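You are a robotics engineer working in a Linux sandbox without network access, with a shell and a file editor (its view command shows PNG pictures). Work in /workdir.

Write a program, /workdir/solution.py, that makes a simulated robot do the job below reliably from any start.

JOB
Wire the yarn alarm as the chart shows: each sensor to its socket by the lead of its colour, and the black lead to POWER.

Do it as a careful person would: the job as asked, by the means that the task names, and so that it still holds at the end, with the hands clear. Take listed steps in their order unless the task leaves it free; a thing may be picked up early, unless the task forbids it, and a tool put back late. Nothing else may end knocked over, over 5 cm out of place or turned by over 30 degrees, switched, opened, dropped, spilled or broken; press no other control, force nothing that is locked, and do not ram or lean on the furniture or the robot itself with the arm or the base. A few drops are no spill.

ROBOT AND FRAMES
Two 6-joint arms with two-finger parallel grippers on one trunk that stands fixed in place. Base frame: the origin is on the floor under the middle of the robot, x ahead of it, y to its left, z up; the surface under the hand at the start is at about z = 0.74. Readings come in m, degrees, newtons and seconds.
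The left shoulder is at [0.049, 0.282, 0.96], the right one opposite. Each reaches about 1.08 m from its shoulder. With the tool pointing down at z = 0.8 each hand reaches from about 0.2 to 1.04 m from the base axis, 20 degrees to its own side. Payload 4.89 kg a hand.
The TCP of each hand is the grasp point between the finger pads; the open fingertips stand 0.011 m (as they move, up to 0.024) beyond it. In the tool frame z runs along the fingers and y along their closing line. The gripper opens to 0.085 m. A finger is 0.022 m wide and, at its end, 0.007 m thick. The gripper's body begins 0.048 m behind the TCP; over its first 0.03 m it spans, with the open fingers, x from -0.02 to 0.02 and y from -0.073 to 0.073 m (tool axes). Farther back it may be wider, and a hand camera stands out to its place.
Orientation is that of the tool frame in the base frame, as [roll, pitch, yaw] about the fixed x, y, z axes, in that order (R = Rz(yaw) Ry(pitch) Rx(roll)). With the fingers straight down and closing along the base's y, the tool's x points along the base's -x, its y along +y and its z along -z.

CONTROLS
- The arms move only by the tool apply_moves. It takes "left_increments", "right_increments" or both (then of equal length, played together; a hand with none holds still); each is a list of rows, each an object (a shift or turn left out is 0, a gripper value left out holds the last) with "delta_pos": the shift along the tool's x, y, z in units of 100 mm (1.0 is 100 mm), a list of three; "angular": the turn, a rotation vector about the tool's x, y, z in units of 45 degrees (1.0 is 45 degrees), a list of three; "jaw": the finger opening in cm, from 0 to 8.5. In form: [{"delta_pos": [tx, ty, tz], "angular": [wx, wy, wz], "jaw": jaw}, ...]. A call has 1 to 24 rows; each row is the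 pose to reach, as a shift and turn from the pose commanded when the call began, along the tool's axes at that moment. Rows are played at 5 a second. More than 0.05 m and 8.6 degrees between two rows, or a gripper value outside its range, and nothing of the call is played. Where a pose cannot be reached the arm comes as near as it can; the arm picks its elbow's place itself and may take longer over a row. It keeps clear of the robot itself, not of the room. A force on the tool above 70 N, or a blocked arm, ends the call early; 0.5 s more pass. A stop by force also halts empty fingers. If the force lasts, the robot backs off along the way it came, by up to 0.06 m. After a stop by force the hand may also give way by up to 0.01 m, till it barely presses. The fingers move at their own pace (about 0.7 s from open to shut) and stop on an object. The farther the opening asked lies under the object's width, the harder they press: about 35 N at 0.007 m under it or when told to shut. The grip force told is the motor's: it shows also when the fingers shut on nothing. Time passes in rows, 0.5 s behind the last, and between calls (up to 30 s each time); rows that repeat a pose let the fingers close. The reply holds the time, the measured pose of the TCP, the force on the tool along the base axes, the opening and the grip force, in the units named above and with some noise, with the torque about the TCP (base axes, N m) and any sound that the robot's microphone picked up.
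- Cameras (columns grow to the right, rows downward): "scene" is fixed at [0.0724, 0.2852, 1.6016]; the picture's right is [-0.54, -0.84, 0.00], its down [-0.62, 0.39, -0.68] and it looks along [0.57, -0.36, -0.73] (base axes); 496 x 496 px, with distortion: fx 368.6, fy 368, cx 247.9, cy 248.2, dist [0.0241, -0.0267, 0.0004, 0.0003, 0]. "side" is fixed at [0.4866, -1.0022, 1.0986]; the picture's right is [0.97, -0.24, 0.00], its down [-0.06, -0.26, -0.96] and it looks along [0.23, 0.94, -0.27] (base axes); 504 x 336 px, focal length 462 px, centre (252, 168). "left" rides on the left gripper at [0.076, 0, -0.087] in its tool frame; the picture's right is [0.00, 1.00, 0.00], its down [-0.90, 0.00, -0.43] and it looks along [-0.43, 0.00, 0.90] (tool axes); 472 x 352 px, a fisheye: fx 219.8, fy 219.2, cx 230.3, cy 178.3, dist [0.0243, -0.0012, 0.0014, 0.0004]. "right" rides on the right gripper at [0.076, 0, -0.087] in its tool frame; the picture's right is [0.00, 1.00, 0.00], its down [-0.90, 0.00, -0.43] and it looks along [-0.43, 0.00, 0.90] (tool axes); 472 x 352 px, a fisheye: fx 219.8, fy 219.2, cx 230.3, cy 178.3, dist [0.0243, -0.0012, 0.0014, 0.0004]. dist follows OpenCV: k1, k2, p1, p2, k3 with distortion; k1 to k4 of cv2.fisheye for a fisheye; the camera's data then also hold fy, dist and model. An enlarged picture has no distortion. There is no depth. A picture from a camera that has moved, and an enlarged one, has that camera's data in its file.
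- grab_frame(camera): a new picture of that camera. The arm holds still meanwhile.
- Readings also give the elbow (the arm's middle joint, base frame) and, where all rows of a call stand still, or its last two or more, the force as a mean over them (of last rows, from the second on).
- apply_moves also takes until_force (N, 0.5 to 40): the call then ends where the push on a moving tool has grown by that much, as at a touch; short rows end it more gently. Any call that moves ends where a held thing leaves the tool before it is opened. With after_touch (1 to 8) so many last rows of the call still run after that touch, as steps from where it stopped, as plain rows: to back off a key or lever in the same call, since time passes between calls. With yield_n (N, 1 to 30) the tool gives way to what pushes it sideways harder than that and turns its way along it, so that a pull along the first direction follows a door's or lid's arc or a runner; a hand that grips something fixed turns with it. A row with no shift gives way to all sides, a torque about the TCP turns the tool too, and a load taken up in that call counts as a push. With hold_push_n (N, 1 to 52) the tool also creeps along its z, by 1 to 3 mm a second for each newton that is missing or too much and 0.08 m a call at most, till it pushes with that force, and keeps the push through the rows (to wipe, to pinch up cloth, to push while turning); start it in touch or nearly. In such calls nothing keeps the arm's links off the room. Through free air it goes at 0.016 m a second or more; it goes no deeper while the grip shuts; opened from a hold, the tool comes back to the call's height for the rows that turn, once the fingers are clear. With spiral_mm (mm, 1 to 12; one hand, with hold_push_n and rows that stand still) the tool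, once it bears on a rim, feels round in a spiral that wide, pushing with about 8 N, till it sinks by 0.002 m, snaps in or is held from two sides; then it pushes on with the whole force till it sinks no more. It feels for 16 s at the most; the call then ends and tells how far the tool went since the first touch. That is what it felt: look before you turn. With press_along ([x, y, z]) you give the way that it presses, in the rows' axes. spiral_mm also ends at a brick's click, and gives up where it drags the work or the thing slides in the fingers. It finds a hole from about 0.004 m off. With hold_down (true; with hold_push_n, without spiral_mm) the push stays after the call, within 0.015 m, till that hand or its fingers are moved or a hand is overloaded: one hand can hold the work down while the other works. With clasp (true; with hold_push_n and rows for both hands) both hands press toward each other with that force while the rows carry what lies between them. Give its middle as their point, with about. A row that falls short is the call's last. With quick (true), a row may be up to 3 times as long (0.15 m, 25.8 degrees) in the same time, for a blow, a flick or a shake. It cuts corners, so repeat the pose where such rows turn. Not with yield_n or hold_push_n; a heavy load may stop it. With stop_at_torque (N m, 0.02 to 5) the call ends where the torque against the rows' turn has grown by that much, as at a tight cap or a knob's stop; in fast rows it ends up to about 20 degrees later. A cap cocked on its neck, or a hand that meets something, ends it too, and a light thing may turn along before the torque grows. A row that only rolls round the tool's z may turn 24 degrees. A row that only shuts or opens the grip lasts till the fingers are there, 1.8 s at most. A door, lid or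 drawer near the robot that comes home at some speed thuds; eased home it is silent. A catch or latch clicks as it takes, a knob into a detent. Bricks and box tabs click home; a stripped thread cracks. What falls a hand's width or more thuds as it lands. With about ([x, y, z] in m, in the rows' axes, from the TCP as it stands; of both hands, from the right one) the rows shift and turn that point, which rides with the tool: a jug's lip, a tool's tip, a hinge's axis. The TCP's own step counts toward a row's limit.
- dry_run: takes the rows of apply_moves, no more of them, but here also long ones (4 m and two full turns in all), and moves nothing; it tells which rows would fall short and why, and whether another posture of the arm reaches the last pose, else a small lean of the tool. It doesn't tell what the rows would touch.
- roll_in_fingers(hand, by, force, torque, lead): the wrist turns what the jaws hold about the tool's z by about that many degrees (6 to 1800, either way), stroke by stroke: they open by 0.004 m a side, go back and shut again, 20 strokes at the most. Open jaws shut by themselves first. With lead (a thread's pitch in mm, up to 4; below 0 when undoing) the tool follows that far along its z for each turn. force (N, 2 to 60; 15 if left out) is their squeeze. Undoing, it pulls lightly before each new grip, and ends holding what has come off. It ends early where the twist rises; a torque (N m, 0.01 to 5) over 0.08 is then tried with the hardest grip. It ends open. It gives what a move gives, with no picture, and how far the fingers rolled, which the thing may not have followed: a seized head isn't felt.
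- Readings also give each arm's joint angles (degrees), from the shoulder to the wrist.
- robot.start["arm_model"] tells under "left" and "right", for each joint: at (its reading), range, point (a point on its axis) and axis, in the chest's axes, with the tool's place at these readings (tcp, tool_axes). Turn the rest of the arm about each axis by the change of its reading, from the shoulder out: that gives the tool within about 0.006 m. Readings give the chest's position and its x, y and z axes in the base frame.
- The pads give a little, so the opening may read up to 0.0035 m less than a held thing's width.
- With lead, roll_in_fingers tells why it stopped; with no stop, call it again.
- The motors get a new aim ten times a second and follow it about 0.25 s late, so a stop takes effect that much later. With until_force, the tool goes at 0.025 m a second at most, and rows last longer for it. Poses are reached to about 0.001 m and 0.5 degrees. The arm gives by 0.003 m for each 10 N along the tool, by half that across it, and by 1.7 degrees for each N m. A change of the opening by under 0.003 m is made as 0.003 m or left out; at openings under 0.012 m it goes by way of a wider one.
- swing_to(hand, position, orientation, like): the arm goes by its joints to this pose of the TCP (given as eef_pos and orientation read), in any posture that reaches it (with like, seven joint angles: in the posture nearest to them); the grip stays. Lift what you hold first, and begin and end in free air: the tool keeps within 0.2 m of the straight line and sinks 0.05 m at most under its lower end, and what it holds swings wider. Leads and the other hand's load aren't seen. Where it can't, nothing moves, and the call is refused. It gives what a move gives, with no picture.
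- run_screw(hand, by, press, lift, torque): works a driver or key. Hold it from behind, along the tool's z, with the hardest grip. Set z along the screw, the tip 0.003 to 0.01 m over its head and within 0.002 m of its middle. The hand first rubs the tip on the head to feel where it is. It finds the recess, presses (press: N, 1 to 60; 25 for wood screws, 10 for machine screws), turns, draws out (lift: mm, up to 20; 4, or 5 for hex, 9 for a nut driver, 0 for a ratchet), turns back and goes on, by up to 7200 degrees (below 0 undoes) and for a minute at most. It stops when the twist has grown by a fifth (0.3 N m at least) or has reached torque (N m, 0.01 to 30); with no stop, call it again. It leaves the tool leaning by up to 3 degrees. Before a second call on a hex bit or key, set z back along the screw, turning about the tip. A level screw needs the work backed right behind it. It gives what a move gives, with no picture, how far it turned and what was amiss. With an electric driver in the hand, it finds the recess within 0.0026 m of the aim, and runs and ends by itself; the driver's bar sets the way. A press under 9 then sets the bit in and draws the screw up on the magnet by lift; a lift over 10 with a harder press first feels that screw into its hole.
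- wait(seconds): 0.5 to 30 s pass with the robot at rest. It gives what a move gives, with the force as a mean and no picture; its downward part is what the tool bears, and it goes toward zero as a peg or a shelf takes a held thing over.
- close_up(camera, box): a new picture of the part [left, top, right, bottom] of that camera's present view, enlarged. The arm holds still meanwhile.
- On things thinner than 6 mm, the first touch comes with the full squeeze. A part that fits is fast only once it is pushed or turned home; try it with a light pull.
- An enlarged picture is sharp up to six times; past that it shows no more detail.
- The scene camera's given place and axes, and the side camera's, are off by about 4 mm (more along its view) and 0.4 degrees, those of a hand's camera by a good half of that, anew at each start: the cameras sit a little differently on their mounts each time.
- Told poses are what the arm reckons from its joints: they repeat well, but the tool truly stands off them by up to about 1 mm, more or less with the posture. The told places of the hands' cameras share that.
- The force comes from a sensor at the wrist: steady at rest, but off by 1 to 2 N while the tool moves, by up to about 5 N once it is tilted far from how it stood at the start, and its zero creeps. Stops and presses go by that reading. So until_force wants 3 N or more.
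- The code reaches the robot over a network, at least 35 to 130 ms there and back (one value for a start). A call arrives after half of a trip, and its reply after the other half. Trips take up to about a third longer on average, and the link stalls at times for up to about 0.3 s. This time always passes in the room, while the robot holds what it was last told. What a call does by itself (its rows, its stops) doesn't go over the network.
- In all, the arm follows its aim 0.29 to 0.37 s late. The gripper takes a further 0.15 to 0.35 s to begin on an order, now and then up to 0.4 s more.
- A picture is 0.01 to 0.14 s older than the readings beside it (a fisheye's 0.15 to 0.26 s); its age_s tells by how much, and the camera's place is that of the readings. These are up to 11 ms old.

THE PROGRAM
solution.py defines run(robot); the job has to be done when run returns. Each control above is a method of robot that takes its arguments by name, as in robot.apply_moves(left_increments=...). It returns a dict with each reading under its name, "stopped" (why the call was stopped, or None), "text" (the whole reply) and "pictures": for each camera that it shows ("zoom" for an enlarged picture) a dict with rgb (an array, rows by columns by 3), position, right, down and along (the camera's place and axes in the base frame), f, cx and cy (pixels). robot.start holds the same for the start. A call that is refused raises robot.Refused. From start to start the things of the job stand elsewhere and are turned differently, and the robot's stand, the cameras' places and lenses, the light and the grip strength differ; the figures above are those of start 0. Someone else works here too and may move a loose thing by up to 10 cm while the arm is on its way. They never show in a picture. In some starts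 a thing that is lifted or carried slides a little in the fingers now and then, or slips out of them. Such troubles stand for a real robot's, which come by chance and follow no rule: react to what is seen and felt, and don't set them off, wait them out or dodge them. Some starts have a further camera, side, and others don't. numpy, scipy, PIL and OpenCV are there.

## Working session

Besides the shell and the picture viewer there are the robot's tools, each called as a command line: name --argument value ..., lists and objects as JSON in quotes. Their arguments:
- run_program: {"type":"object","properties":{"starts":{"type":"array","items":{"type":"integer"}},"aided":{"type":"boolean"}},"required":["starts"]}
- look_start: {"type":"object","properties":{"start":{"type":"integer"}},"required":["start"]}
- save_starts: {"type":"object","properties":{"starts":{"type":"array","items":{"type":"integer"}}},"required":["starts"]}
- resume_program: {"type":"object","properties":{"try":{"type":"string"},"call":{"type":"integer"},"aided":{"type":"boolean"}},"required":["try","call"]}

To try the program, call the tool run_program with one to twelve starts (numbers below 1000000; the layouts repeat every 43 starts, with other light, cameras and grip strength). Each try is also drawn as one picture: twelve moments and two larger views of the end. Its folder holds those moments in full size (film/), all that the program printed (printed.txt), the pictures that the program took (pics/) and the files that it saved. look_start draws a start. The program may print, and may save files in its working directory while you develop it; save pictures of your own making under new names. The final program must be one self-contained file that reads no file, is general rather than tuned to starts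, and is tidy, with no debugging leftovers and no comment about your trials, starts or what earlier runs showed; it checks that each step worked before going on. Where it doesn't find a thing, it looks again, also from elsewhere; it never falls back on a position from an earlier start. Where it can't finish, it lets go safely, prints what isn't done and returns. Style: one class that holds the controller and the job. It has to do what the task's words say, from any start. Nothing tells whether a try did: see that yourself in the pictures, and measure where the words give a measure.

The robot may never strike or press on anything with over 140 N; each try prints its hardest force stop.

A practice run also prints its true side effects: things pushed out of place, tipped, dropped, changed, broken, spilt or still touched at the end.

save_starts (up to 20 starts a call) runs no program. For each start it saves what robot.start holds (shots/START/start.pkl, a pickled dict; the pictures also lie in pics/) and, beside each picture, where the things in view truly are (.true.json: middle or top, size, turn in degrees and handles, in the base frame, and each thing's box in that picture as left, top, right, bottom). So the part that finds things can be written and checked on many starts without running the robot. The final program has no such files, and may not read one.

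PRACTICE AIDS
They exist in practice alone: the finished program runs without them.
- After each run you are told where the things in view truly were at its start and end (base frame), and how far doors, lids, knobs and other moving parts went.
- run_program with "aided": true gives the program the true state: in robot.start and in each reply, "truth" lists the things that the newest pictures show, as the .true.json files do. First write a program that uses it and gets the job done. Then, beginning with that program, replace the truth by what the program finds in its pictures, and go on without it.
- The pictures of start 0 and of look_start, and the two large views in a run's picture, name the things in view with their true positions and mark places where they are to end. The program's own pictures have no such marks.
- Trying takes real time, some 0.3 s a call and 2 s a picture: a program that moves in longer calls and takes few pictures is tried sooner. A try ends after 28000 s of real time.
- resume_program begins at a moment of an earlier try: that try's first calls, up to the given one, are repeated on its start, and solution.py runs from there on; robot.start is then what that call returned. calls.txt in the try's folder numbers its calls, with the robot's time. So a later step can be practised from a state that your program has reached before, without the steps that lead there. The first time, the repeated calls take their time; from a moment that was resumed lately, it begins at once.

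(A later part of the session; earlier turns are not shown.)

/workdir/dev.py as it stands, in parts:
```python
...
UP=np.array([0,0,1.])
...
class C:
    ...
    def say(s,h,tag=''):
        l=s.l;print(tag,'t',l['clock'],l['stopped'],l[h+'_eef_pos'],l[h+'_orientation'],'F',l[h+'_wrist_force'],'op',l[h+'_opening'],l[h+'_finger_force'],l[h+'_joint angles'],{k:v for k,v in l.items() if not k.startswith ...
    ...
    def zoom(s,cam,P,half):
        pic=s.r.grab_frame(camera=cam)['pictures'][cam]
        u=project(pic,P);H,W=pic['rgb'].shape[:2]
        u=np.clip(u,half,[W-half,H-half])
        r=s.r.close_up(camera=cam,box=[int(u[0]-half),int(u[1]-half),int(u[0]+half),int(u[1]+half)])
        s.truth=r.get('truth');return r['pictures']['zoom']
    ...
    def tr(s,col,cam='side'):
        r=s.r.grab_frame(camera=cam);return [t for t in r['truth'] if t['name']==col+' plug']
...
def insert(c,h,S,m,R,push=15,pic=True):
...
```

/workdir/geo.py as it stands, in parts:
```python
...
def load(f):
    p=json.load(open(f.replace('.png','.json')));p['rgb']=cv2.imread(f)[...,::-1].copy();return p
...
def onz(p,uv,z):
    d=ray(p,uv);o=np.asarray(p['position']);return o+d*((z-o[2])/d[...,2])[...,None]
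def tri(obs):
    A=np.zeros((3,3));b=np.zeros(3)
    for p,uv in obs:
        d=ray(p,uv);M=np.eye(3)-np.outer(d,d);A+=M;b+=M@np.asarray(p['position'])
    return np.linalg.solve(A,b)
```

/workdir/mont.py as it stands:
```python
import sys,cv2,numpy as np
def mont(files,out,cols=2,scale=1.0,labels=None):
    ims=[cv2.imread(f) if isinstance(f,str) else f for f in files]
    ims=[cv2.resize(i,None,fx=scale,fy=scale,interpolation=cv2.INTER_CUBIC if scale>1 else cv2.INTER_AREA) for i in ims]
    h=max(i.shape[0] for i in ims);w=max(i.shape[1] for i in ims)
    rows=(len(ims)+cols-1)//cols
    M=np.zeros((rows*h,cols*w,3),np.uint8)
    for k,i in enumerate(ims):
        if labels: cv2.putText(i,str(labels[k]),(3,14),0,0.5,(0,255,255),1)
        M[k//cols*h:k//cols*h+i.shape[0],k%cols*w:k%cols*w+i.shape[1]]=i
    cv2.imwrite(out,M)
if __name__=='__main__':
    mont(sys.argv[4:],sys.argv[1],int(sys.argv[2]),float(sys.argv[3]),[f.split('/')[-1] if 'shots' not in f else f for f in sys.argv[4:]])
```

resume_program --try "runs/005_start0" --call 73 --aided true

```text
start 0: the program crashed; ended at 113 s after 35 calls; force stops 0; side effects: ya yellow lead a is still touched; ya yellow lead b is still touched; picture: runs/009_start0/film.png
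truly, at the start (base frame, m): red lead middle [0.678, -0.447, 0.743]; red plug middle [0.628, -0.349, 0.746], turned -171.0 degrees; red plug middle [0.674, -0.337, 0.746], turned 38.0 degrees; yellow lead middle [0.772, 0.394, 0.744]; yellow plug middle [0.746, 0.288, 0.747], turned -134.0 degrees; yellow plug middle [0.795, 0.286, 0.747], turned -20.0 degrees; blue lead middle [0.611, 0.335, 0.743]; blue plug middle [0.61, 0.226, 0.746], turned -174.0 degrees; blue plug middle [0.657, 0.236, 0.746], turned 20.0 degrees; green lead middle [0.784, 0.296, 0.743]; green plug middle [0.798, 0.187, 0.746], turned 26.0 degrees; green plug middle [0.843, 0.203, 0.746], turned 47.0 degrees; orange lead middle [0.752, -0.344, 0.743]; orange plug middle [0.684, -0.258, 0.746], turned -161.0 degrees; orange plug middle [0.727, -0.238, 0.746], turned -174.0 degrees; power lead middle [0.842, -0.413, 0.742]
truly, at the end (base frame, m): red lead middle [0.678, -0.447, 0.743]; red plug middle [0.628, -0.349, 0.746], turned -171.0 degrees; red plug middle [0.674, -0.337, 0.746], turned 38.0 degrees; yellow lead middle [0.746, -0.04, 0.849]; yellow plug middle [0.68, -0.061, 0.9], turned 39.0 degrees; yellow plug middle [0.792, 0.021, 0.81], turned 123.0 degrees; blue lead middle [0.611, 0.335, 0.743]; blue plug middle [0.61, 0.226, 0.746], turned -174.0 degrees; blue plug middle [0.657, 0.236, 0.746], turned 20.0 degrees; green lead middle [0.784, 0.295, 0.743]; green plug middle [0.798, 0.187, 0.747], turned 32.0 degrees; green plug middle [0.843, 0.203, 0.746], turned -178.0 degrees; orange lead middle [0.752, -0.344, 0.743]; orange plug middle [0.684, -0.258, 0.746], turned -161.0 degrees; orange plug middle [0.727, -0.238, 0.746], turned -174.0 degrees; power lead middle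 [0.842, -0.413, 0.742]
1.5 0 m [-5.5 -0.6 26.7] touch [ 0.6 -1.2 23.9] end [ 0.8 -1.  16.2] [180.0, 36.0, 109.5] 2.9  it sank and bears again, or is held from [0.791, 0.017, 0.807] 1 [0.5, 0.8, 1.0]
-1.5 0 m [-5.3 -0.3 26.7] touch [-0.3  1.  24.6] end [ 1.3  0.1 15.9] [179.9, 36.5, 110.1] 5.4  it sank and bears again, or is held from [0.792, 0.018, 0.807] 2 [0.5, 0.4, 1.6]
0 1.5 m [-6.  -0.4 27.4] touch [ 1.4 -0.4 22.6] end [-0.8 -1.3 14.5] [178.6, 37.0, 106.5] 8.6  it sank and bears again, or is held from [0.79, 0.017, 0.806] 3 [1.3, 1.4, 1.3]
2.5 0 m [-6.3 -0.2 26.2] touch [ 0.9 -2.5 22.3] end [ 0.4 -2.1 16.4] [-179.8, 36.0, 109.8] 2.5  it sank and bears again, or is held from [0.791, 0.016, 0.808] 3 [0.9, 0.7, 1.7]
Traceback (most recent call last):
  File "solution.py", line 16, in run
    print(a,b,'m',np.round(m*1000,1),'touch',np.round(z0,1),'end',np.round((p+Rr@m1-S)*1000,1),c.l['left_orientation'],round(c.l['clock']-t,1),c.l['stopped'][29:70],T['centre'],T['tilt'],c.l['left_wrist_force'])
                                                                                                                                               ~~~~~~~~~~~~~~^^^^^^^
TypeError: 'NoneType' object is not subscriptable
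```

```bash
cd /workdir; tail -12 runs/009_start0/calls.txt; tail -1 <(grep -v '^ ' runs/009_start0/printed.txt); python3 - <<'E'
import json,glob
f=sorted(glob.glob('/workdir/runs/009_start0/film/*'));print(f)
E
cat > solution.py <<'E'
import sys;sys.path.insert(0,'/workdir')
from dev import *
def run(robot):
    c=C(robot);print(robot.start['text'][:2000].replace('\n','; '));c.l=robot.wait(seconds=.5);c.say('left')
    S=np.array([.7912,.0178,.79]);c.zoom('left',S+UP*.01,45);c.zoom('right',S+UP*.01,30);print(c.tr('yellow'))
E
```

```text
97 85.2 s apply_moves
98 85.2 s grab_frame
99 87.1 s apply_moves
100 89.6 s apply_moves
101 89.6 s grab_frame
102 91.6 s apply_moves
103 92.5 s apply_moves
104 93.4 s apply_moves
105 93.5 s grab_frame
106 95.3 s apply_moves
107 112.6 s apply_moves
108 112.7 s grab_frame
TypeError: 'NoneType' object is not subscriptable
['/workdir/runs/009_start0/film/00_46s.png', '/workdir/runs/009_start0/film/01_51s.png', '/workdir/runs/009_start0/film/02_58s.png', '/workdir/runs/009_start0/film/03_58s.png', '/workdir/runs/009_start0/film/04_67s.png', '/workdir/runs/009_start0/film/05_73s.png', '/workdir/runs/009_start0/film/06_81s.png', '/workdir/runs/009_start0/film/07_87s.png', '/workdir/runs/009_start0/film/08_92s.png', '/workdir/runs/009_start0/film/09_92s.png', '/workdir/runs/009_start0/film/10_113s.png', '/workdir/runs/009_start0/film/11_113s.png']
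```

resume_program --try "runs/009_start0" --call 107 --aided true

```text
start 0: the program ran to its end; ended at 109 s after 6 calls; force stops 0; side effects: ya yellow lead a is still touched; ya yellow lead b is still touched; picture: runs/010_start0/film.png
truly, at the start (base frame, m): red lead middle [0.678, -0.447, 0.743]; red plug middle [0.628, -0.349, 0.746], turned -171.0 degrees; red plug middle [0.674, -0.337, 0.746], turned 38.0 degrees; yellow lead middle [0.772, 0.394, 0.744]; yellow plug middle [0.746, 0.288, 0.747], turned -134.0 degrees; yellow plug middle [0.795, 0.286, 0.747], turned -20.0 degrees; blue lead middle [0.611, 0.335, 0.743]; blue plug middle [0.61, 0.226, 0.746], turned -174.0 degrees; blue plug middle [0.657, 0.236, 0.746], turned 20.0 degrees; green lead middle [0.784, 0.296, 0.743]; green plug middle [0.798, 0.187, 0.746], turned 26.0 degrees; green plug middle [0.843, 0.203, 0.746], turned 47.0 degrees; orange lead middle [0.752, -0.344, 0.743]; orange plug middle [0.684, -0.258, 0.746], turned -161.0 degrees; orange plug middle [0.727, -0.238, 0.746], turned -174.0 degrees; power lead middle [0.842, -0.413, 0.742]
truly, at the end (base frame, m): red lead middle [0.678, -0.447, 0.743]; red plug middle [0.628, -0.349, 0.746], turned -171.0 degrees; red plug middle [0.674, -0.337, 0.746], turned 38.0 degrees; yellow lead middle [0.753, -0.039, 0.855]; yellow plug middle [0.68, -0.061, 0.901], turned 39.0 degrees; yellow plug middle [0.792, 0.027, 0.813], turned 123.0 degrees; blue lead middle [0.611, 0.335, 0.743]; blue plug middle [0.61, 0.226, 0.746], turned -174.0 degrees; blue plug middle [0.657, 0.236, 0.746], turned 20.0 degrees; green lead middle [0.784, 0.295, 0.743]; green plug middle [0.798, 0.187, 0.747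], turned 32.0 degrees; green plug middle [0.843, 0.203, 0.746], turned -178.0 degrees; orange lead middle [0.752, -0.344, 0.743]; orange plug middle [0.684, -0.258, 0.746], turned -161.0 degrees; orange plug middle [0.727, -0.238, 0.746], turned -174.0 degrees; power lead middle [0.842, -0.413, 0.742]
clock: 107.7; left_eef_pos: [0.7849, 0.0449, 0.8293]; left_orientation: [-178.9, 34.9, 113.4]; left_wrist_force: [-3.3, -1.4, 7.9]; left_mean force: [0.13, -0.4, 7.6]; left_ft_torque: [-0.18, 0.13, -0.11]; left_opening: 0.0127; left_finger_force: 34.2; left_joint angles: [9.3, 47.4, 0.0, 83.0, 149.9, 60.5, -52.5]; left_elbow: [0.3671, 0.3631, 1.2482]; right_eef_pos: [0.6723, -0.0673, 0.9188]; right_orientation: [-179.6, 35.0, -139.6]; right_wrist_force: [1.0, 0.1, 1.4]; right_mean force: [0.89, 0.08, 1.27]; right_ft_torque: [-0.15, 0.23, 0.07]; right_opening: 0.0127; right_finger_force: 34.7; right_joint angles: [14.0, 26.8, 0.0, 108.0, 166.9, 75.5, -22.1]; right_elbow: [0.244, -0.367, 1.3391]; left joints allow a turn about the tool's z of: [120.0, -220.0]; the left tool went since the first touch: [0.0006, 0.0046, -0.0037]; chest position: [-0.0003, -0.0001, 0.96]; chest axes: [[1.0, 0.0, 0.0003], [0.0, 1.0, 0.0], [-0.0003, 0.0, 1.0]]
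 t 108.8 None [0.785, 0.0449, 0.8293] [-178.9, 34.9, 113.4] F [-2.8, -1.4, 7.4] op 0.0127 34.8 [9.3, 47.4, 0.0, 83.0, 150.0, 60.5, -52.5] {}
[{'name': 'yellow plug', 'centre': [0.68, -0.061, 0.901], 'size': [0.013, 0.013, 0.05], 'yaw': 39.0, 'tilt': 2, 'foot_top_z': [0.875, 0.926]}, {'name': 'yellow plug', 'centre': [0.792, 0.027, 0.813], 'size': [0.013, 0.013, 0.05], 'yaw': 123.0, 'tilt': 20, 'foot_top_z': [0.788, 0.839]}]
```

```bash
cd /workdir; d=$(ls -d runs/* | tail -1); python3 mont.py v/a.png 2 0.8 $(ls $d/pics/*zoom.png | tail -2)
```

```text
(no output)
```

View /workdir/v/a.png

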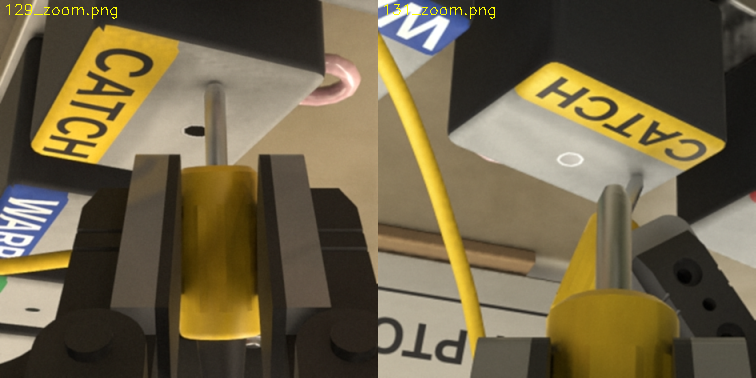

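```bash
cd /workdir
python3 - <<'E'
from geo import *
np.set_printoptions(precision=4,suppress=True)
a=load('shots/0/pics/000_scene.png');b=load('shots/0/pics/000_side.png')
A=lambda x,y:np.array([x,y])/1.8-.2;B=lambda x,y:np.array([x-907,y])/1.8-.2
P=[tri([(a,A(*u)),(b,B(*v))]) for u,v in [((248,307),(1566,191)),((323,264),(1671,207)),((308,394),(1510,317)),((371,353),(1609,349)),((353,191),(1797,141)),((416,340),(1692,398)),((336,254),(1709,211))]]
print(np.array(P));n=np.linalg.norm
print(n(P[0]-P[1]),n(P[2]-P[3]),n(P[0]-P[2])/5,n(P[1]-P[3])/5)
e=(P[1]-P[0]+P[3]-P[2]);e/=n(e);d=P[2]-P[0]+P[3]-P[1];d/=n(d);print(e,d,e@d)
o=(P[0]+P[1])/2
for q in P:print((q-o)@e,(q-o)@d)
print(onz(b,B(1450,315),.745),(onz(b,B(1450,315),.745)-o)@e)
E
```

```text
[[ 1.0436  0.0664  0.9384]
 [ 1.1002 -0.0993  0.9377]
 [ 0.9526  0.0216  0.778 ]
 [ 1.0101 -0.1354  0.7729]
 [ 1.174  -0.2081  1.0216]
 [ 1.0412 -0.2526  0.7452]
 [ 1.1252 -0.1373  0.9358]]
0.17504600053217256 0.16724307401815428 0.03795643996436514 0.03823050926520427
[ 0.3334 -0.9426 -0.0168] [-0.4754 -0.2123 -0.8538] 0.0559463556894339
-0.08751082803425893 -0.004444063103994658
0.08751082803425893 0.004444063103994563
-0.07295626076363891 0.18527679783596795
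0.0942613328014493 0.19553571041886542
0.2132843169574004 -0.0792515919313069
0.21561693175520713 0.22939552243240668
0.13172670170558304 0.0022017198674859754
[0.9051 0.1438 0.745 ] -0.2033809856819136
```

```bash
cd /workdir && ls && cat geo.py && cat dev.py && cat kin.py
```

```text
__pycache__
cal.pkl
dev.py
geo.py
kin.py
mont.py
pics
runs
shots
solution.py
start0
t_bundle.py
t_fing.py
v
import numpy as np,cv2,pickle,json
def project(p,P):
    P=np.asarray(P,float); d=P-np.asarray(p['position'])
    x=d@np.asarray(p['right']);y=d@np.asarray(p['down']);z=d@np.asarray(p['along'])
    m=p.get('model');fx=p['f'];fy=p.get('fy',fx)
    if m=='fisheye':
        r=np.hypot(x,y)+1e-12;t=np.arctan2(r,z);k=p['dist']
        td=t*(1+k[0]*t**2+k[1]*t**4+k[2]*t**6+k[3]*t**8);a=x/r*td;b=y/r*td
    else:
        a=x/z;b=y/z
        if m=='radial':
            k=p['dist'];r2=a*a+b*b;s=1+k[0]*r2+k[1]*r2**2+k[4]*r2**3
            a,b=a*s+2*k[2]*a*b+k[3]*(r2+2*a*a),b*s+k[2]*(r2+2*b*b)+2*k[3]*a*b
    return np.stack([fx*a+p['cx'],fy*b+p['cy']],-1)
def ortho(p,x0,x1,y0,y1,z,res):
    xs=np.arange(x1,x0,-res);ys=np.arange(y1,y0,-res)
    X,Y=np.meshgrid(xs,ys,indexing='ij')
    uv=project(p,np.stack([X,Y,np.full_like(X,z)],-1)).astype(np.float32)
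    return cv2.remap(p['rgb'],uv[...,0],uv[...,1],cv2.INTER_CUBIC)
def load(f):
    p=json.load(open(f.replace('.png','.json')));p['rgb']=cv2.imread(f)[...,::-1].copy();return p
def ray(p,uv):
    uv=np.asarray(uv,float);a=(uv[...,0]-p['cx'])/p['f'];b=(uv[...,1]-p['cy'])/p.get('fy',p['f']);c=np.ones_like(a)
    if p.get('model')=='fisheye':
        td=np.hypot(a,b)+1e-12;t=td.copy();k=p['dist']
        for _ in range(8): t=td/(1+k[0]*t**2+k[1]*t**4+k[2]*t**6+k[3]*t**8)
        a,b,c=a/td*np.sin(t),b/td*np.sin(t),np.cos(t)
    d=a[...,None]*np.asarray(p['right'])+b[...,None]*np.asarray(p['down'])+c[...,None]*np.asarray(p['along'])
    return d/np.linalg.norm(d,axis=-1,keepdims=True)
def onz(p,uv,z):
    d=ray(p,uv);o=np.asarray(p['position']);return o+d*((z-o[2])/d[...,2])[...,None]
def tri(obs):
    A=np.zeros((3,3));b=np.zeros(3)
    for p,uv in obs:
        d=ray(p,uv);M=np.eye(3)-np.outer(d,d);A+=M;b+=M@np.asarray(p['position'])
    return np.linalg.solve(A,b)
import numpy as np, time, os, pickle
from scipy.spatial.transform import Rotation as Rot
np.set_printoptions(precision=4,suppress=True,linewidth=170)
from geo import *
UP=np.array([0,0,1.])
def unit(v): v=np.array(v,float);return v/np.linalg.norm(v)
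def Rm(o): return Rot.from_euler('xyz',o,degrees=True).as_matrix()
def frame(z,x):
    z=unit(z);x=np.array(x,float);x=unit(x-z*(x@z))
    return np.stack([x,np.cross(z,x),z],1)
class C:
    def __init__(s,r): s.r=r;s.l=r.start
    def pose(s,h): return np.array(s.l[h+'_eef_pos']),Rm(s.l[h+'_orientation'])
    def say(s,h,tag=''):
        l=s.l;print(tag,'t',l['clock'],l['stopped'],l[h+'_eef_pos'],l[h+'_orientation'],'F',l[h+'_wrist_force'],'op',l[h+'_opening'],l[h+'_finger_force'],l[h+'_joint angles'],{k:v for k,v in l.items() if not k.startswith(('left','right','chest','truth','pict','text','clock','stopped','arm_m'))})
    def go(s,h,p,R=None,jaw=None,step=.04,tag='',**k):
        while True:
            p0,R0=s.pose(h)
            if R is None: R=R0
            d=R0.T@(np.array(p)-p0);w=Rot.from_matrix(R0.T@R).as_rotvec(degrees=True)
            n=int(max(np.linalg.norm(d)/step,np.linalg.norm(w)/8))+1
            rows=[dict(delta_pos=list(d*i/n*10),angular=list(w*i/n/45),**({} if jaw is None else {'jaw':jaw})) for i in range(1,n+1)]
            s.l=s.r.apply_moves(**{h+'_increments':rows[:24]},**k)
            s.say(h,tag+' err %s'%np.round((s.pose(h)[0]-p)*1000,1))
            if n<=24 or s.l['stopped']: break
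    def grip(s,h,jaw):
        s.l=s.r.apply_moves(**{h+'_increments':[dict(jaw=jaw)]*3});s.say(h,'grip')
    def cam(s,h,c,along,up):
        Rc=frame(along,up);Rt=frame([-.432,0,.902],[.902,0,.432]);R=Rc@Rt.T
        s.go(h,np.array(c)-R@[.076,0,-.087],R)
    def zoom(s,cam,P,half):
        pic=s.r.grab_frame(camera=cam)['pictures'][cam]
        u=project(pic,P);H,W=pic['rgb'].shape[:2]
        u=np.clip(u,half,[W-half,H-half])
        r=s.r.close_up(camera=cam,box=[int(u[0]-half),int(u[1]-half),int(u[0]+half),int(u[1]+half)])
        s.truth=r.get('truth');return r['pictures']['zoom']
    def plugs(s,col,T=None):
        T=T or s.l['truth'];lead=[t for t in T if t['name']==col+' lead'][0];out=[]
        for t in T:
            if t['name']==col+' plug':
                c=np.array(t['centre']);k=np.array(lead['corners']);b=k[np.argmin(np.linalg.norm(k-c,axis=1))]
                out.append((c,unit(c-b)))
        return out
    def go2(s,T,step=.04,tag='',**k):
        while True:
            D={}
            for h,(p,R) in T.items():
                p0,R0=s.pose(h);D[h]=(R0.T@(np.array(p)-p0),Rot.from_matrix(R0.T@R).as_rotvec(degrees=True))
            n=int(max(max(np.linalg.norm(d)/step,np.linalg.norm(w)/8) for d,w in D.values()))+1
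            rows={h+'_increments':[dict(delta_pos=list(d*i/n*10),angular=list(w*i/n/45)) for i in range(1,n+1)][:24] for h,(d,w) in D.items()}
            s.l=s.r.apply_moves(**rows,**k)
            for h in T: s.say(h,tag+' err %s'%np.round((s.pose(h)[0]-T[h][0])*1000,1))
            if n<=24 or s.l['stopped']: break
    def tr(s,col,cam='side'):
        r=s.r.grab_frame(camera=cam);return [t for t in r['truth'] if t['name']==col+' plug']
TH=np.radians(35)
def ins(az,th=TH):
    hh=np.array([np.cos(np.radians(az)),np.sin(np.radians(az)),0]);return frame(hh*np.sin(th)-UP*np.cos(th),-hh)
def insert(c,h,S,m,R,push=15,pic=True):
    a=R.T@-UP
    c.go(h,S+UP*.030-R@m,R)
    if pic: c.zoom(h,S+UP*.01,40)
    c.go(h,S+UP*.015-R@m,R,until_force=3,step=.002,tag='touch')
    if pic: c.zoom(h,S+UP*.01,40)
    c.l=c.r.apply_moves(**{h+'_increments':[{}]*3},hold_push_n=push,spiral_mm=4,press_along=list(a));c.say(h,'spiral')
    p,Rr=c.pose(h);print('mid above top',(p+Rr@m-S)*1000)
    if pic: c.zoom(h,S+UP*.01,40)
    c.grip(h,2.4)
    c.go(h,p-Rr[:,2]*.06,Rr)
def tool(az,lean):
    hh=np.array([np.cos(np.radians(az)),np.sin(np.radians(az)),0]);t=np.radians(lean)
    return frame(hh*np.sin(t)-UP*np.cos(t),-hh*np.cos(t)-UP*np.sin(t))
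def box_of(pic,pts):
    u=project(pic,pts);lo=np.maximum(u.min(0),0);hi=np.minimum(u.max(0),[471,351]);return [int(lo[0]),int(lo[1]),int(hi[0]),int(hi[1])]
import numpy as np
from scipy.spatial.transform import Rotation as Rot
UP=np.array([0,0,1.])
def unit(v): v=np.array(v,float);return v/np.linalg.norm(v)
class Arm:
    def __init__(s,start,h):
        m=start['arm_model'][h];P=np.array(m['point'])+start['chest position'];u=np.array(m['axis'][1])
        flat=lambda v:np.linalg.norm(v-u*(v@u))
        s.base=P[0];s.upper=flat(P[3]-P[1]);s.fore=flat(P[4]-P[3]);s.side=(P[5]-P[0])@u
        s.link=abs((P[6]-P[5])@m['axis'][5]);s.tool=abs((np.array(m['tcp'])+start['chest position']-P[5])@m['axis'][6])
    def solve(s,p,z):
        W=p-s.tool*z;d=W-s.base;psi=np.arctan2(d[1],d[0])-np.arcsin(s.side/np.hypot(d[0],d[1]))
        u=np.array([-np.sin(psi),np.cos(psi),0]);n=unit(np.cross(z,u));P4=W-s.link*n-s.side*u
        r=np.linalg.norm(P4-s.base)
        return W,u,n,P4,r
    def spin(s,p,R):
        n=s.solve(p,R[:,2])[2];return np.arctan2(np.cross(-n,R[:,0])@R[:,2],-n@R[:,0])
    def orient(s,p,z,spin):
        n=s.solve(p,z)[2];x=-n*np.cos(spin)+np.cross(z,-n)*np.sin(spin);return np.stack([x,np.cross(z,x),z],1)
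```

```bash
cd /workdir && cat t_bundle.py && cat solution.py && ls runs && cat mont.py
```

```text
import pickle,numpy as np,cv2,sys
from geo import *
from dev import Rot,unit
from scipy.optimize import least_squares
np.set_printoptions(precision=2,suppress=True,linewidth=170)
def spot(pic,P,reach=.006):
    res=.00025;n=int((reach+.006)/res);g=np.arange(-n,n+1)*res
    G=P+np.stack([*np.meshgrid(g,g,indexing='ij'),np.zeros((2*n+1,)*2)],-1);uv=project(pic,G).astype(np.float32)
    if uv.min()<0 or uv.max()>471:return None
    im=cv2.remap(pic['rgb'].astype(np.float32).mean(2),uv[...,0],uv[...,1],cv2.INTER_CUBIC)
    r=np.hypot(*np.meshgrid(g[n-20:n+21],g[n-20:n+21]));core=(r<.002)*1.;ring=((r>.0036)&(r<.005))*1.
    f=lambda a,k:cv2.filter2D(a,-1,k/k.sum())
    m=f(im,ring);sd=np.sqrt(np.maximum(f(im*im,ring)-m*m,0));c=(m-f(im,core)-2*sd)/m
    c[np.linalg.norm(G-P,axis=-1)>reach]=-1
    i=np.unravel_index(c.argmax(),c.shape)
    if c[i]<.12:return None
    w=np.clip(m[i]-im-.3*(m[i]-f(im,core)[i]),0,None)*(np.linalg.norm(G-G[i],axis=-1)<.0036)
    return (G*w[...,None]).sum((0,1))/w.sum()
def fix(pic,m):
    q=dict(pic);A=np.stack([pic['right'],pic['down'],pic['along']],1);q['position']=pic['position']+A@m[:3]
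    A=A@Rot.from_rotvec(m[3:]).as_matrix();q['right'],q['down'],q['along']=A.T;return q
def solve(s,use=range(5),verbose=True):
    D=pickle.load(open(f'runs/008_start{s}/data.pkl','rb'))
    X,Y=map(float,open(f'runs/008_start{s}/printed.txt').read().split()[2:4])
    H=np.array([[X,Y+.11-.044*i,.78] for i in range(6)]+[[X+.111,Y+.136-.068*i,.79] for i in range(5)])
    obs=[];V=[d for d in D if d['tag'][:3]=='rig' and int(d['tag'][3]) in use]
    for k,d in enumerate(V):
        for z in d['z']:
            for j,P in enumerate(H):
                q=spot(z,P,.008)
                if q is not None: obs.append((k,int(d['h']=='left'),z,j,project(z,q)))
    G={}
    for o in obs:G.setdefault(id(o[2]),[]).append(o)
    def res(x):
        h=H+x[:33].reshape(11,3)*1e-3;m=x[33:45].reshape(2,6)*[.002,.002,.002,.004,.004,.004];o=x[45:].reshape(-1,3)*.0005;r=[]
        for g in G.values():
            k,s,z=g[0][:3];r.append((project(fix(z,m[s]),h[[a[3] for a in g]]+o[k])-[a[4] for a in g]).ravel()/z['f']/.0005)
        return np.concatenate(r+[x[33:],x[:33]/30])
    r=least_squares(res,np.zeros(45+3*len(V)),loss='soft_l1');x=r.x
    m=x[33:45].reshape(2,6)*[.002,.002,.002,.004,.004,.004];h=H+x[:33].reshape(11,3)*1e-3
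    if verbose:
        print(s,np.bincount([o[0] for o in obs]),'rms',r.fun[:2*len(obs)].std(),'off',np.abs(x[45:]).max()*.5,'mount',(m*1000).ravel())
        print('   B',x[:18].reshape(6,3).mean(0),x[:18].reshape(6,3).std(0),'S',x[18:33].reshape(5,3).mean(0),x[18:33].reshape(5,3).std(0))
    return D,m,h
if __name__=='__main__':
    out={}
    for s in (0,3,8,11,20,21,23,29,30,36):
        D,m,h=solve(s);out[s]=(m,h);_,m2,h2=solve(s,(0,2,3),False);print('   3 views diff',((m2-m)*1000).ravel(),(h2-h).mean(0)*1000)
    pickle.dump(out,open('cal.pkl','wb'))
import sys;sys.path.insert(0,'/workdir')
from dev import *
def run(robot):
    c=C(robot);print(robot.start['text'][:2000].replace('\n','; '));c.l=robot.wait(seconds=.5);c.say('left')
    S=np.array([.7912,.0178,.79]);c.zoom('left',S+UP*.01,45);c.zoom('right',S+UP*.01,30);print(c.tr('yellow'))
003_start0
004_start0
005_start0
006_start0
007_start0
008_start0
008_start11
008_start20
008_start21
008_start23
008_start29
008_start3
008_start30
008_start36
008_start8
009_start0
010_start0
import sys,cv2,numpy as np
def mont(files,out,cols=2,scale=1.0,labels=None):
    ims=[cv2.imread(f) if isinstance(f,str) else f for f in files]
    ims=[cv2.resize(i,None,fx=scale,fy=scale,interpolation=cv2.INTER_CUBIC if scale>1 else cv2.INTER_AREA) for i in ims]
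    h=max(i.shape[0] for i in ims);w=max(i.shape[1] for i in ims)
    rows=(len(ims)+cols-1)//cols
    M=np.zeros((rows*h,cols*w,3),np.uint8)
    for k,i in enumerate(ims):
        if labels: cv2.putText(i,str(labels[k]),(3,14),0,0.5,(0,255,255),1)
        M[k//cols*h:k//cols*h+i.shape[0],k%cols*w:k%cols*w+i.shape[1]]=i
    cv2.imwrite(out,M)
if __name__=='__main__':
    mont(sys.argv[4:],sys.argv[1],int(sys.argv[2]),float(sys.argv[3]),[f.split('/')[-1] if 'shots' not in f else f for f in sys.argv[4:]])
```

View /workdir/start0/pics/000_scene.png

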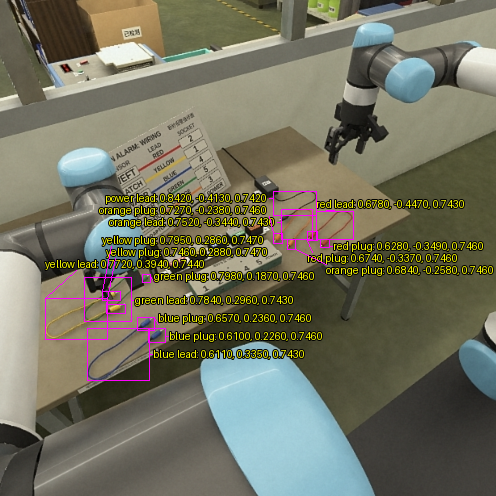

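```bash
cd /workdir && python3 -c "
import pickle,numpy as np,cv2
from mont import mont
D=pickle.load(open('runs/008_start3/data.pkl','rb'))
ims=[];lab=[]
for d in D:
    print(d['tag'],d['h'],np.round(d['pose'][0],3),np.round(d['pose'][1][:,2],2),len(d['z']),[round(z['f']) for z in d['z']], d['full'].keys() if d['tag']=='chart' else '')
    ims.append(d['full']['rgb'][...,::-1].copy());lab.append(d['tag']+d['h'])
mont(ims,'v/a.png',4,1.0,lab)
"; cat runs/008_start3/printed.txt | head -5; ls runs/008_start3 runs/008_start3/pics | head -60
```

```text
chart right [ 0.62 -0.02  1.02] [ 0.64 -0.   -0.77] 1 [370] dict_keys(['position', 'right', 'down', 'along', 'f', 'cx', 'cy', 'fy', 'dist', 'model', 'age_s', 'rgb'])
rig0 right [ 0.729 -0.1    1.018] [ 0.  0. -1.] 1 [410] 
rig1 right [ 0.758 -0.101  0.911] [-0.  0. -1.] 2 [413, 406] 
rig2 right [ 0.75  -0.079  0.948] [-0.05 -0.08 -1.  ] 1 [276] 
rig3 right [ 0.734 -0.097  0.95 ] [ 0.05 -0.07 -1.  ] 1 [273] 
rig4 right [ 0.7   -0.117  0.926] [ 0.34  0.16 -0.93] 1 [218] 
zone right [ 0.789 -0.411  0.98 ] [-0.  0. -1.] 3 [343, 433, 434] 
fing right [ 0.789 -0.41   0.98 ] [-0.  0. -1.] 1 [964] 
rig0 left [ 0.729 -0.101  1.018] [ 0.  0. -1.] 1 [410] 
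rig1 left [ 0.758 -0.1    0.912] [ 0. -0. -1.] 2 [409, 406] 
rig2 left [ 0.75  -0.119  0.944] [-0.04  0.06 -1.  ] 1 [261] 
rig3 left [ 0.734 -0.103  0.951] [ 0.05  0.07 -1.  ] 1 [273] 
rig4 left [ 0.7   -0.083  0.926] [ 0.34 -0.16 -0.93] 1 [218] 
zone left [0.789 0.211 0.979] [-0. -0. -1.] 3 [343, 433, 434] 
fing left [0.789 0.211 0.979] [-0. -0. -1.] 1 [964] 
rig about 0.68 -0.10000000000000003
runs/008_start3:
calls.txt
data.pkl
film
film.png
pics
printed.txt
solution.py

runs/008_start3/pics:
000_left.json
000_left.png
000_right.json
000_right.png
000_scene.json
000_scene.png
000_side.json
000_side.png
002_right.json
002_right.png
003_zoom.json
003_zoom.png
006_right.json
006_right.png
007_zoom.json
007_zoom.png
009_right.json
009_right.png
010_zoom.json
010_zoom.png
011_zoom.json
011_zoom.png
013_right.json
013_right.png
014_zoom.json
014_zoom.png
017_right.json
017_right.png
018_zoom.json
018_zoom.png
020_right.json
020_right.png
021_zoom.json
021_zoom.png
024_right.json
024_right.png
025_zoom.json
025_zoom.png
026_zoom.json
026_zoom.png
027_zoom.json
027_zoom.png
029_right.json
029_right.png
030_zoom.json
030_zoom.png
034_left.json
034_left.png
035_zoom.json
035_zoom.png
```

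View /workdir/v/a.png

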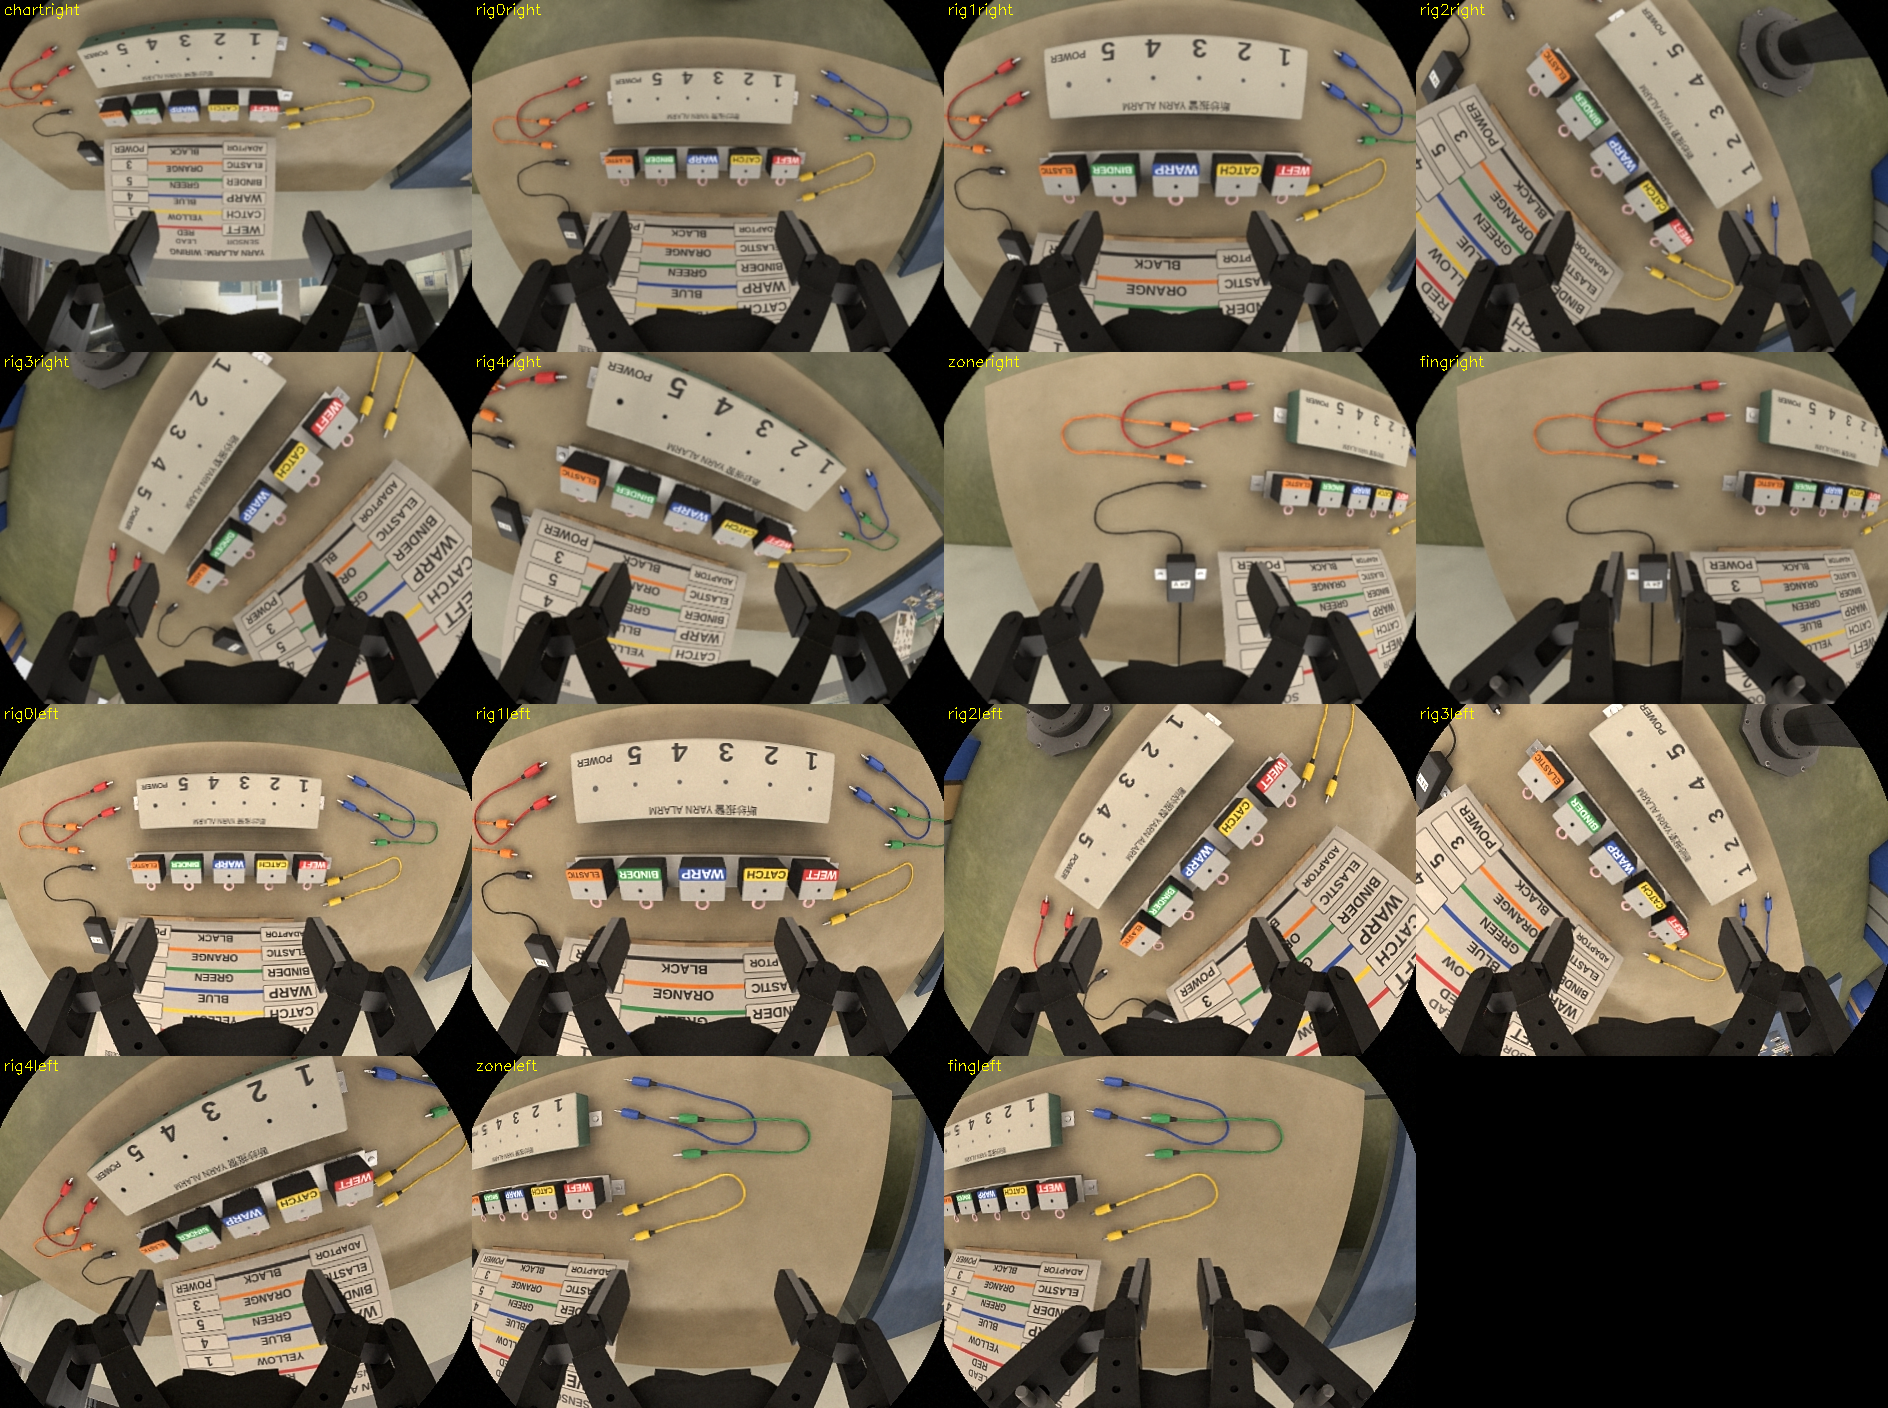

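```bash
cd /workdir && ls runs/003_start0/pics/*zoom.png runs/004_start0/pics/*zoom.png runs/005_start0/pics/*zoom.png | tr '\n' ' '; python3 mont.py v/a.png 6 0.66 $(ls runs/005_start0/pics/*zoom.png | head -18)
```

```text
runs/003_start0/pics/004_zoom.png runs/003_start0/pics/005_zoom.png runs/003_start0/pics/006_zoom.png runs/003_start0/pics/009_zoom.png runs/003_start0/pics/011_zoom.png runs/003_start0/pics/012_zoom.png runs/003_start0/pics/014_zoom.png runs/003_start0/pics/015_zoom.png runs/003_start0/pics/018_zoom.png runs/004_start0/pics/004_zoom.png runs/004_start0/pics/008_zoom.png runs/004_start0/pics/012_zoom.png runs/004_start0/pics/014_zoom.png runs/004_start0/pics/017_zoom.png runs/004_start0/pics/019_zoom.png runs/004_start0/pics/023_zoom.png runs/004_start0/pics/026_zoom.png runs/004_start0/pics/029_zoom.png runs/005_start0/pics/030_zoom.png runs/005_start0/pics/065_zoom.png runs/005_start0/pics/067_zoom.png runs/005_start0/pics/069_zoom.png runs/005_start0/pics/073_zoom.png runs/005_start0/pics/076_zoom.png runs/005_start0/pics/078_zoom.png runs/005_start0/pics/083_zoom.png runs/005_start0/pics/085_zoom.png runs/005_start0/pics/087_zoom.png runs/005_start0/pics/089_zoom.png 
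```

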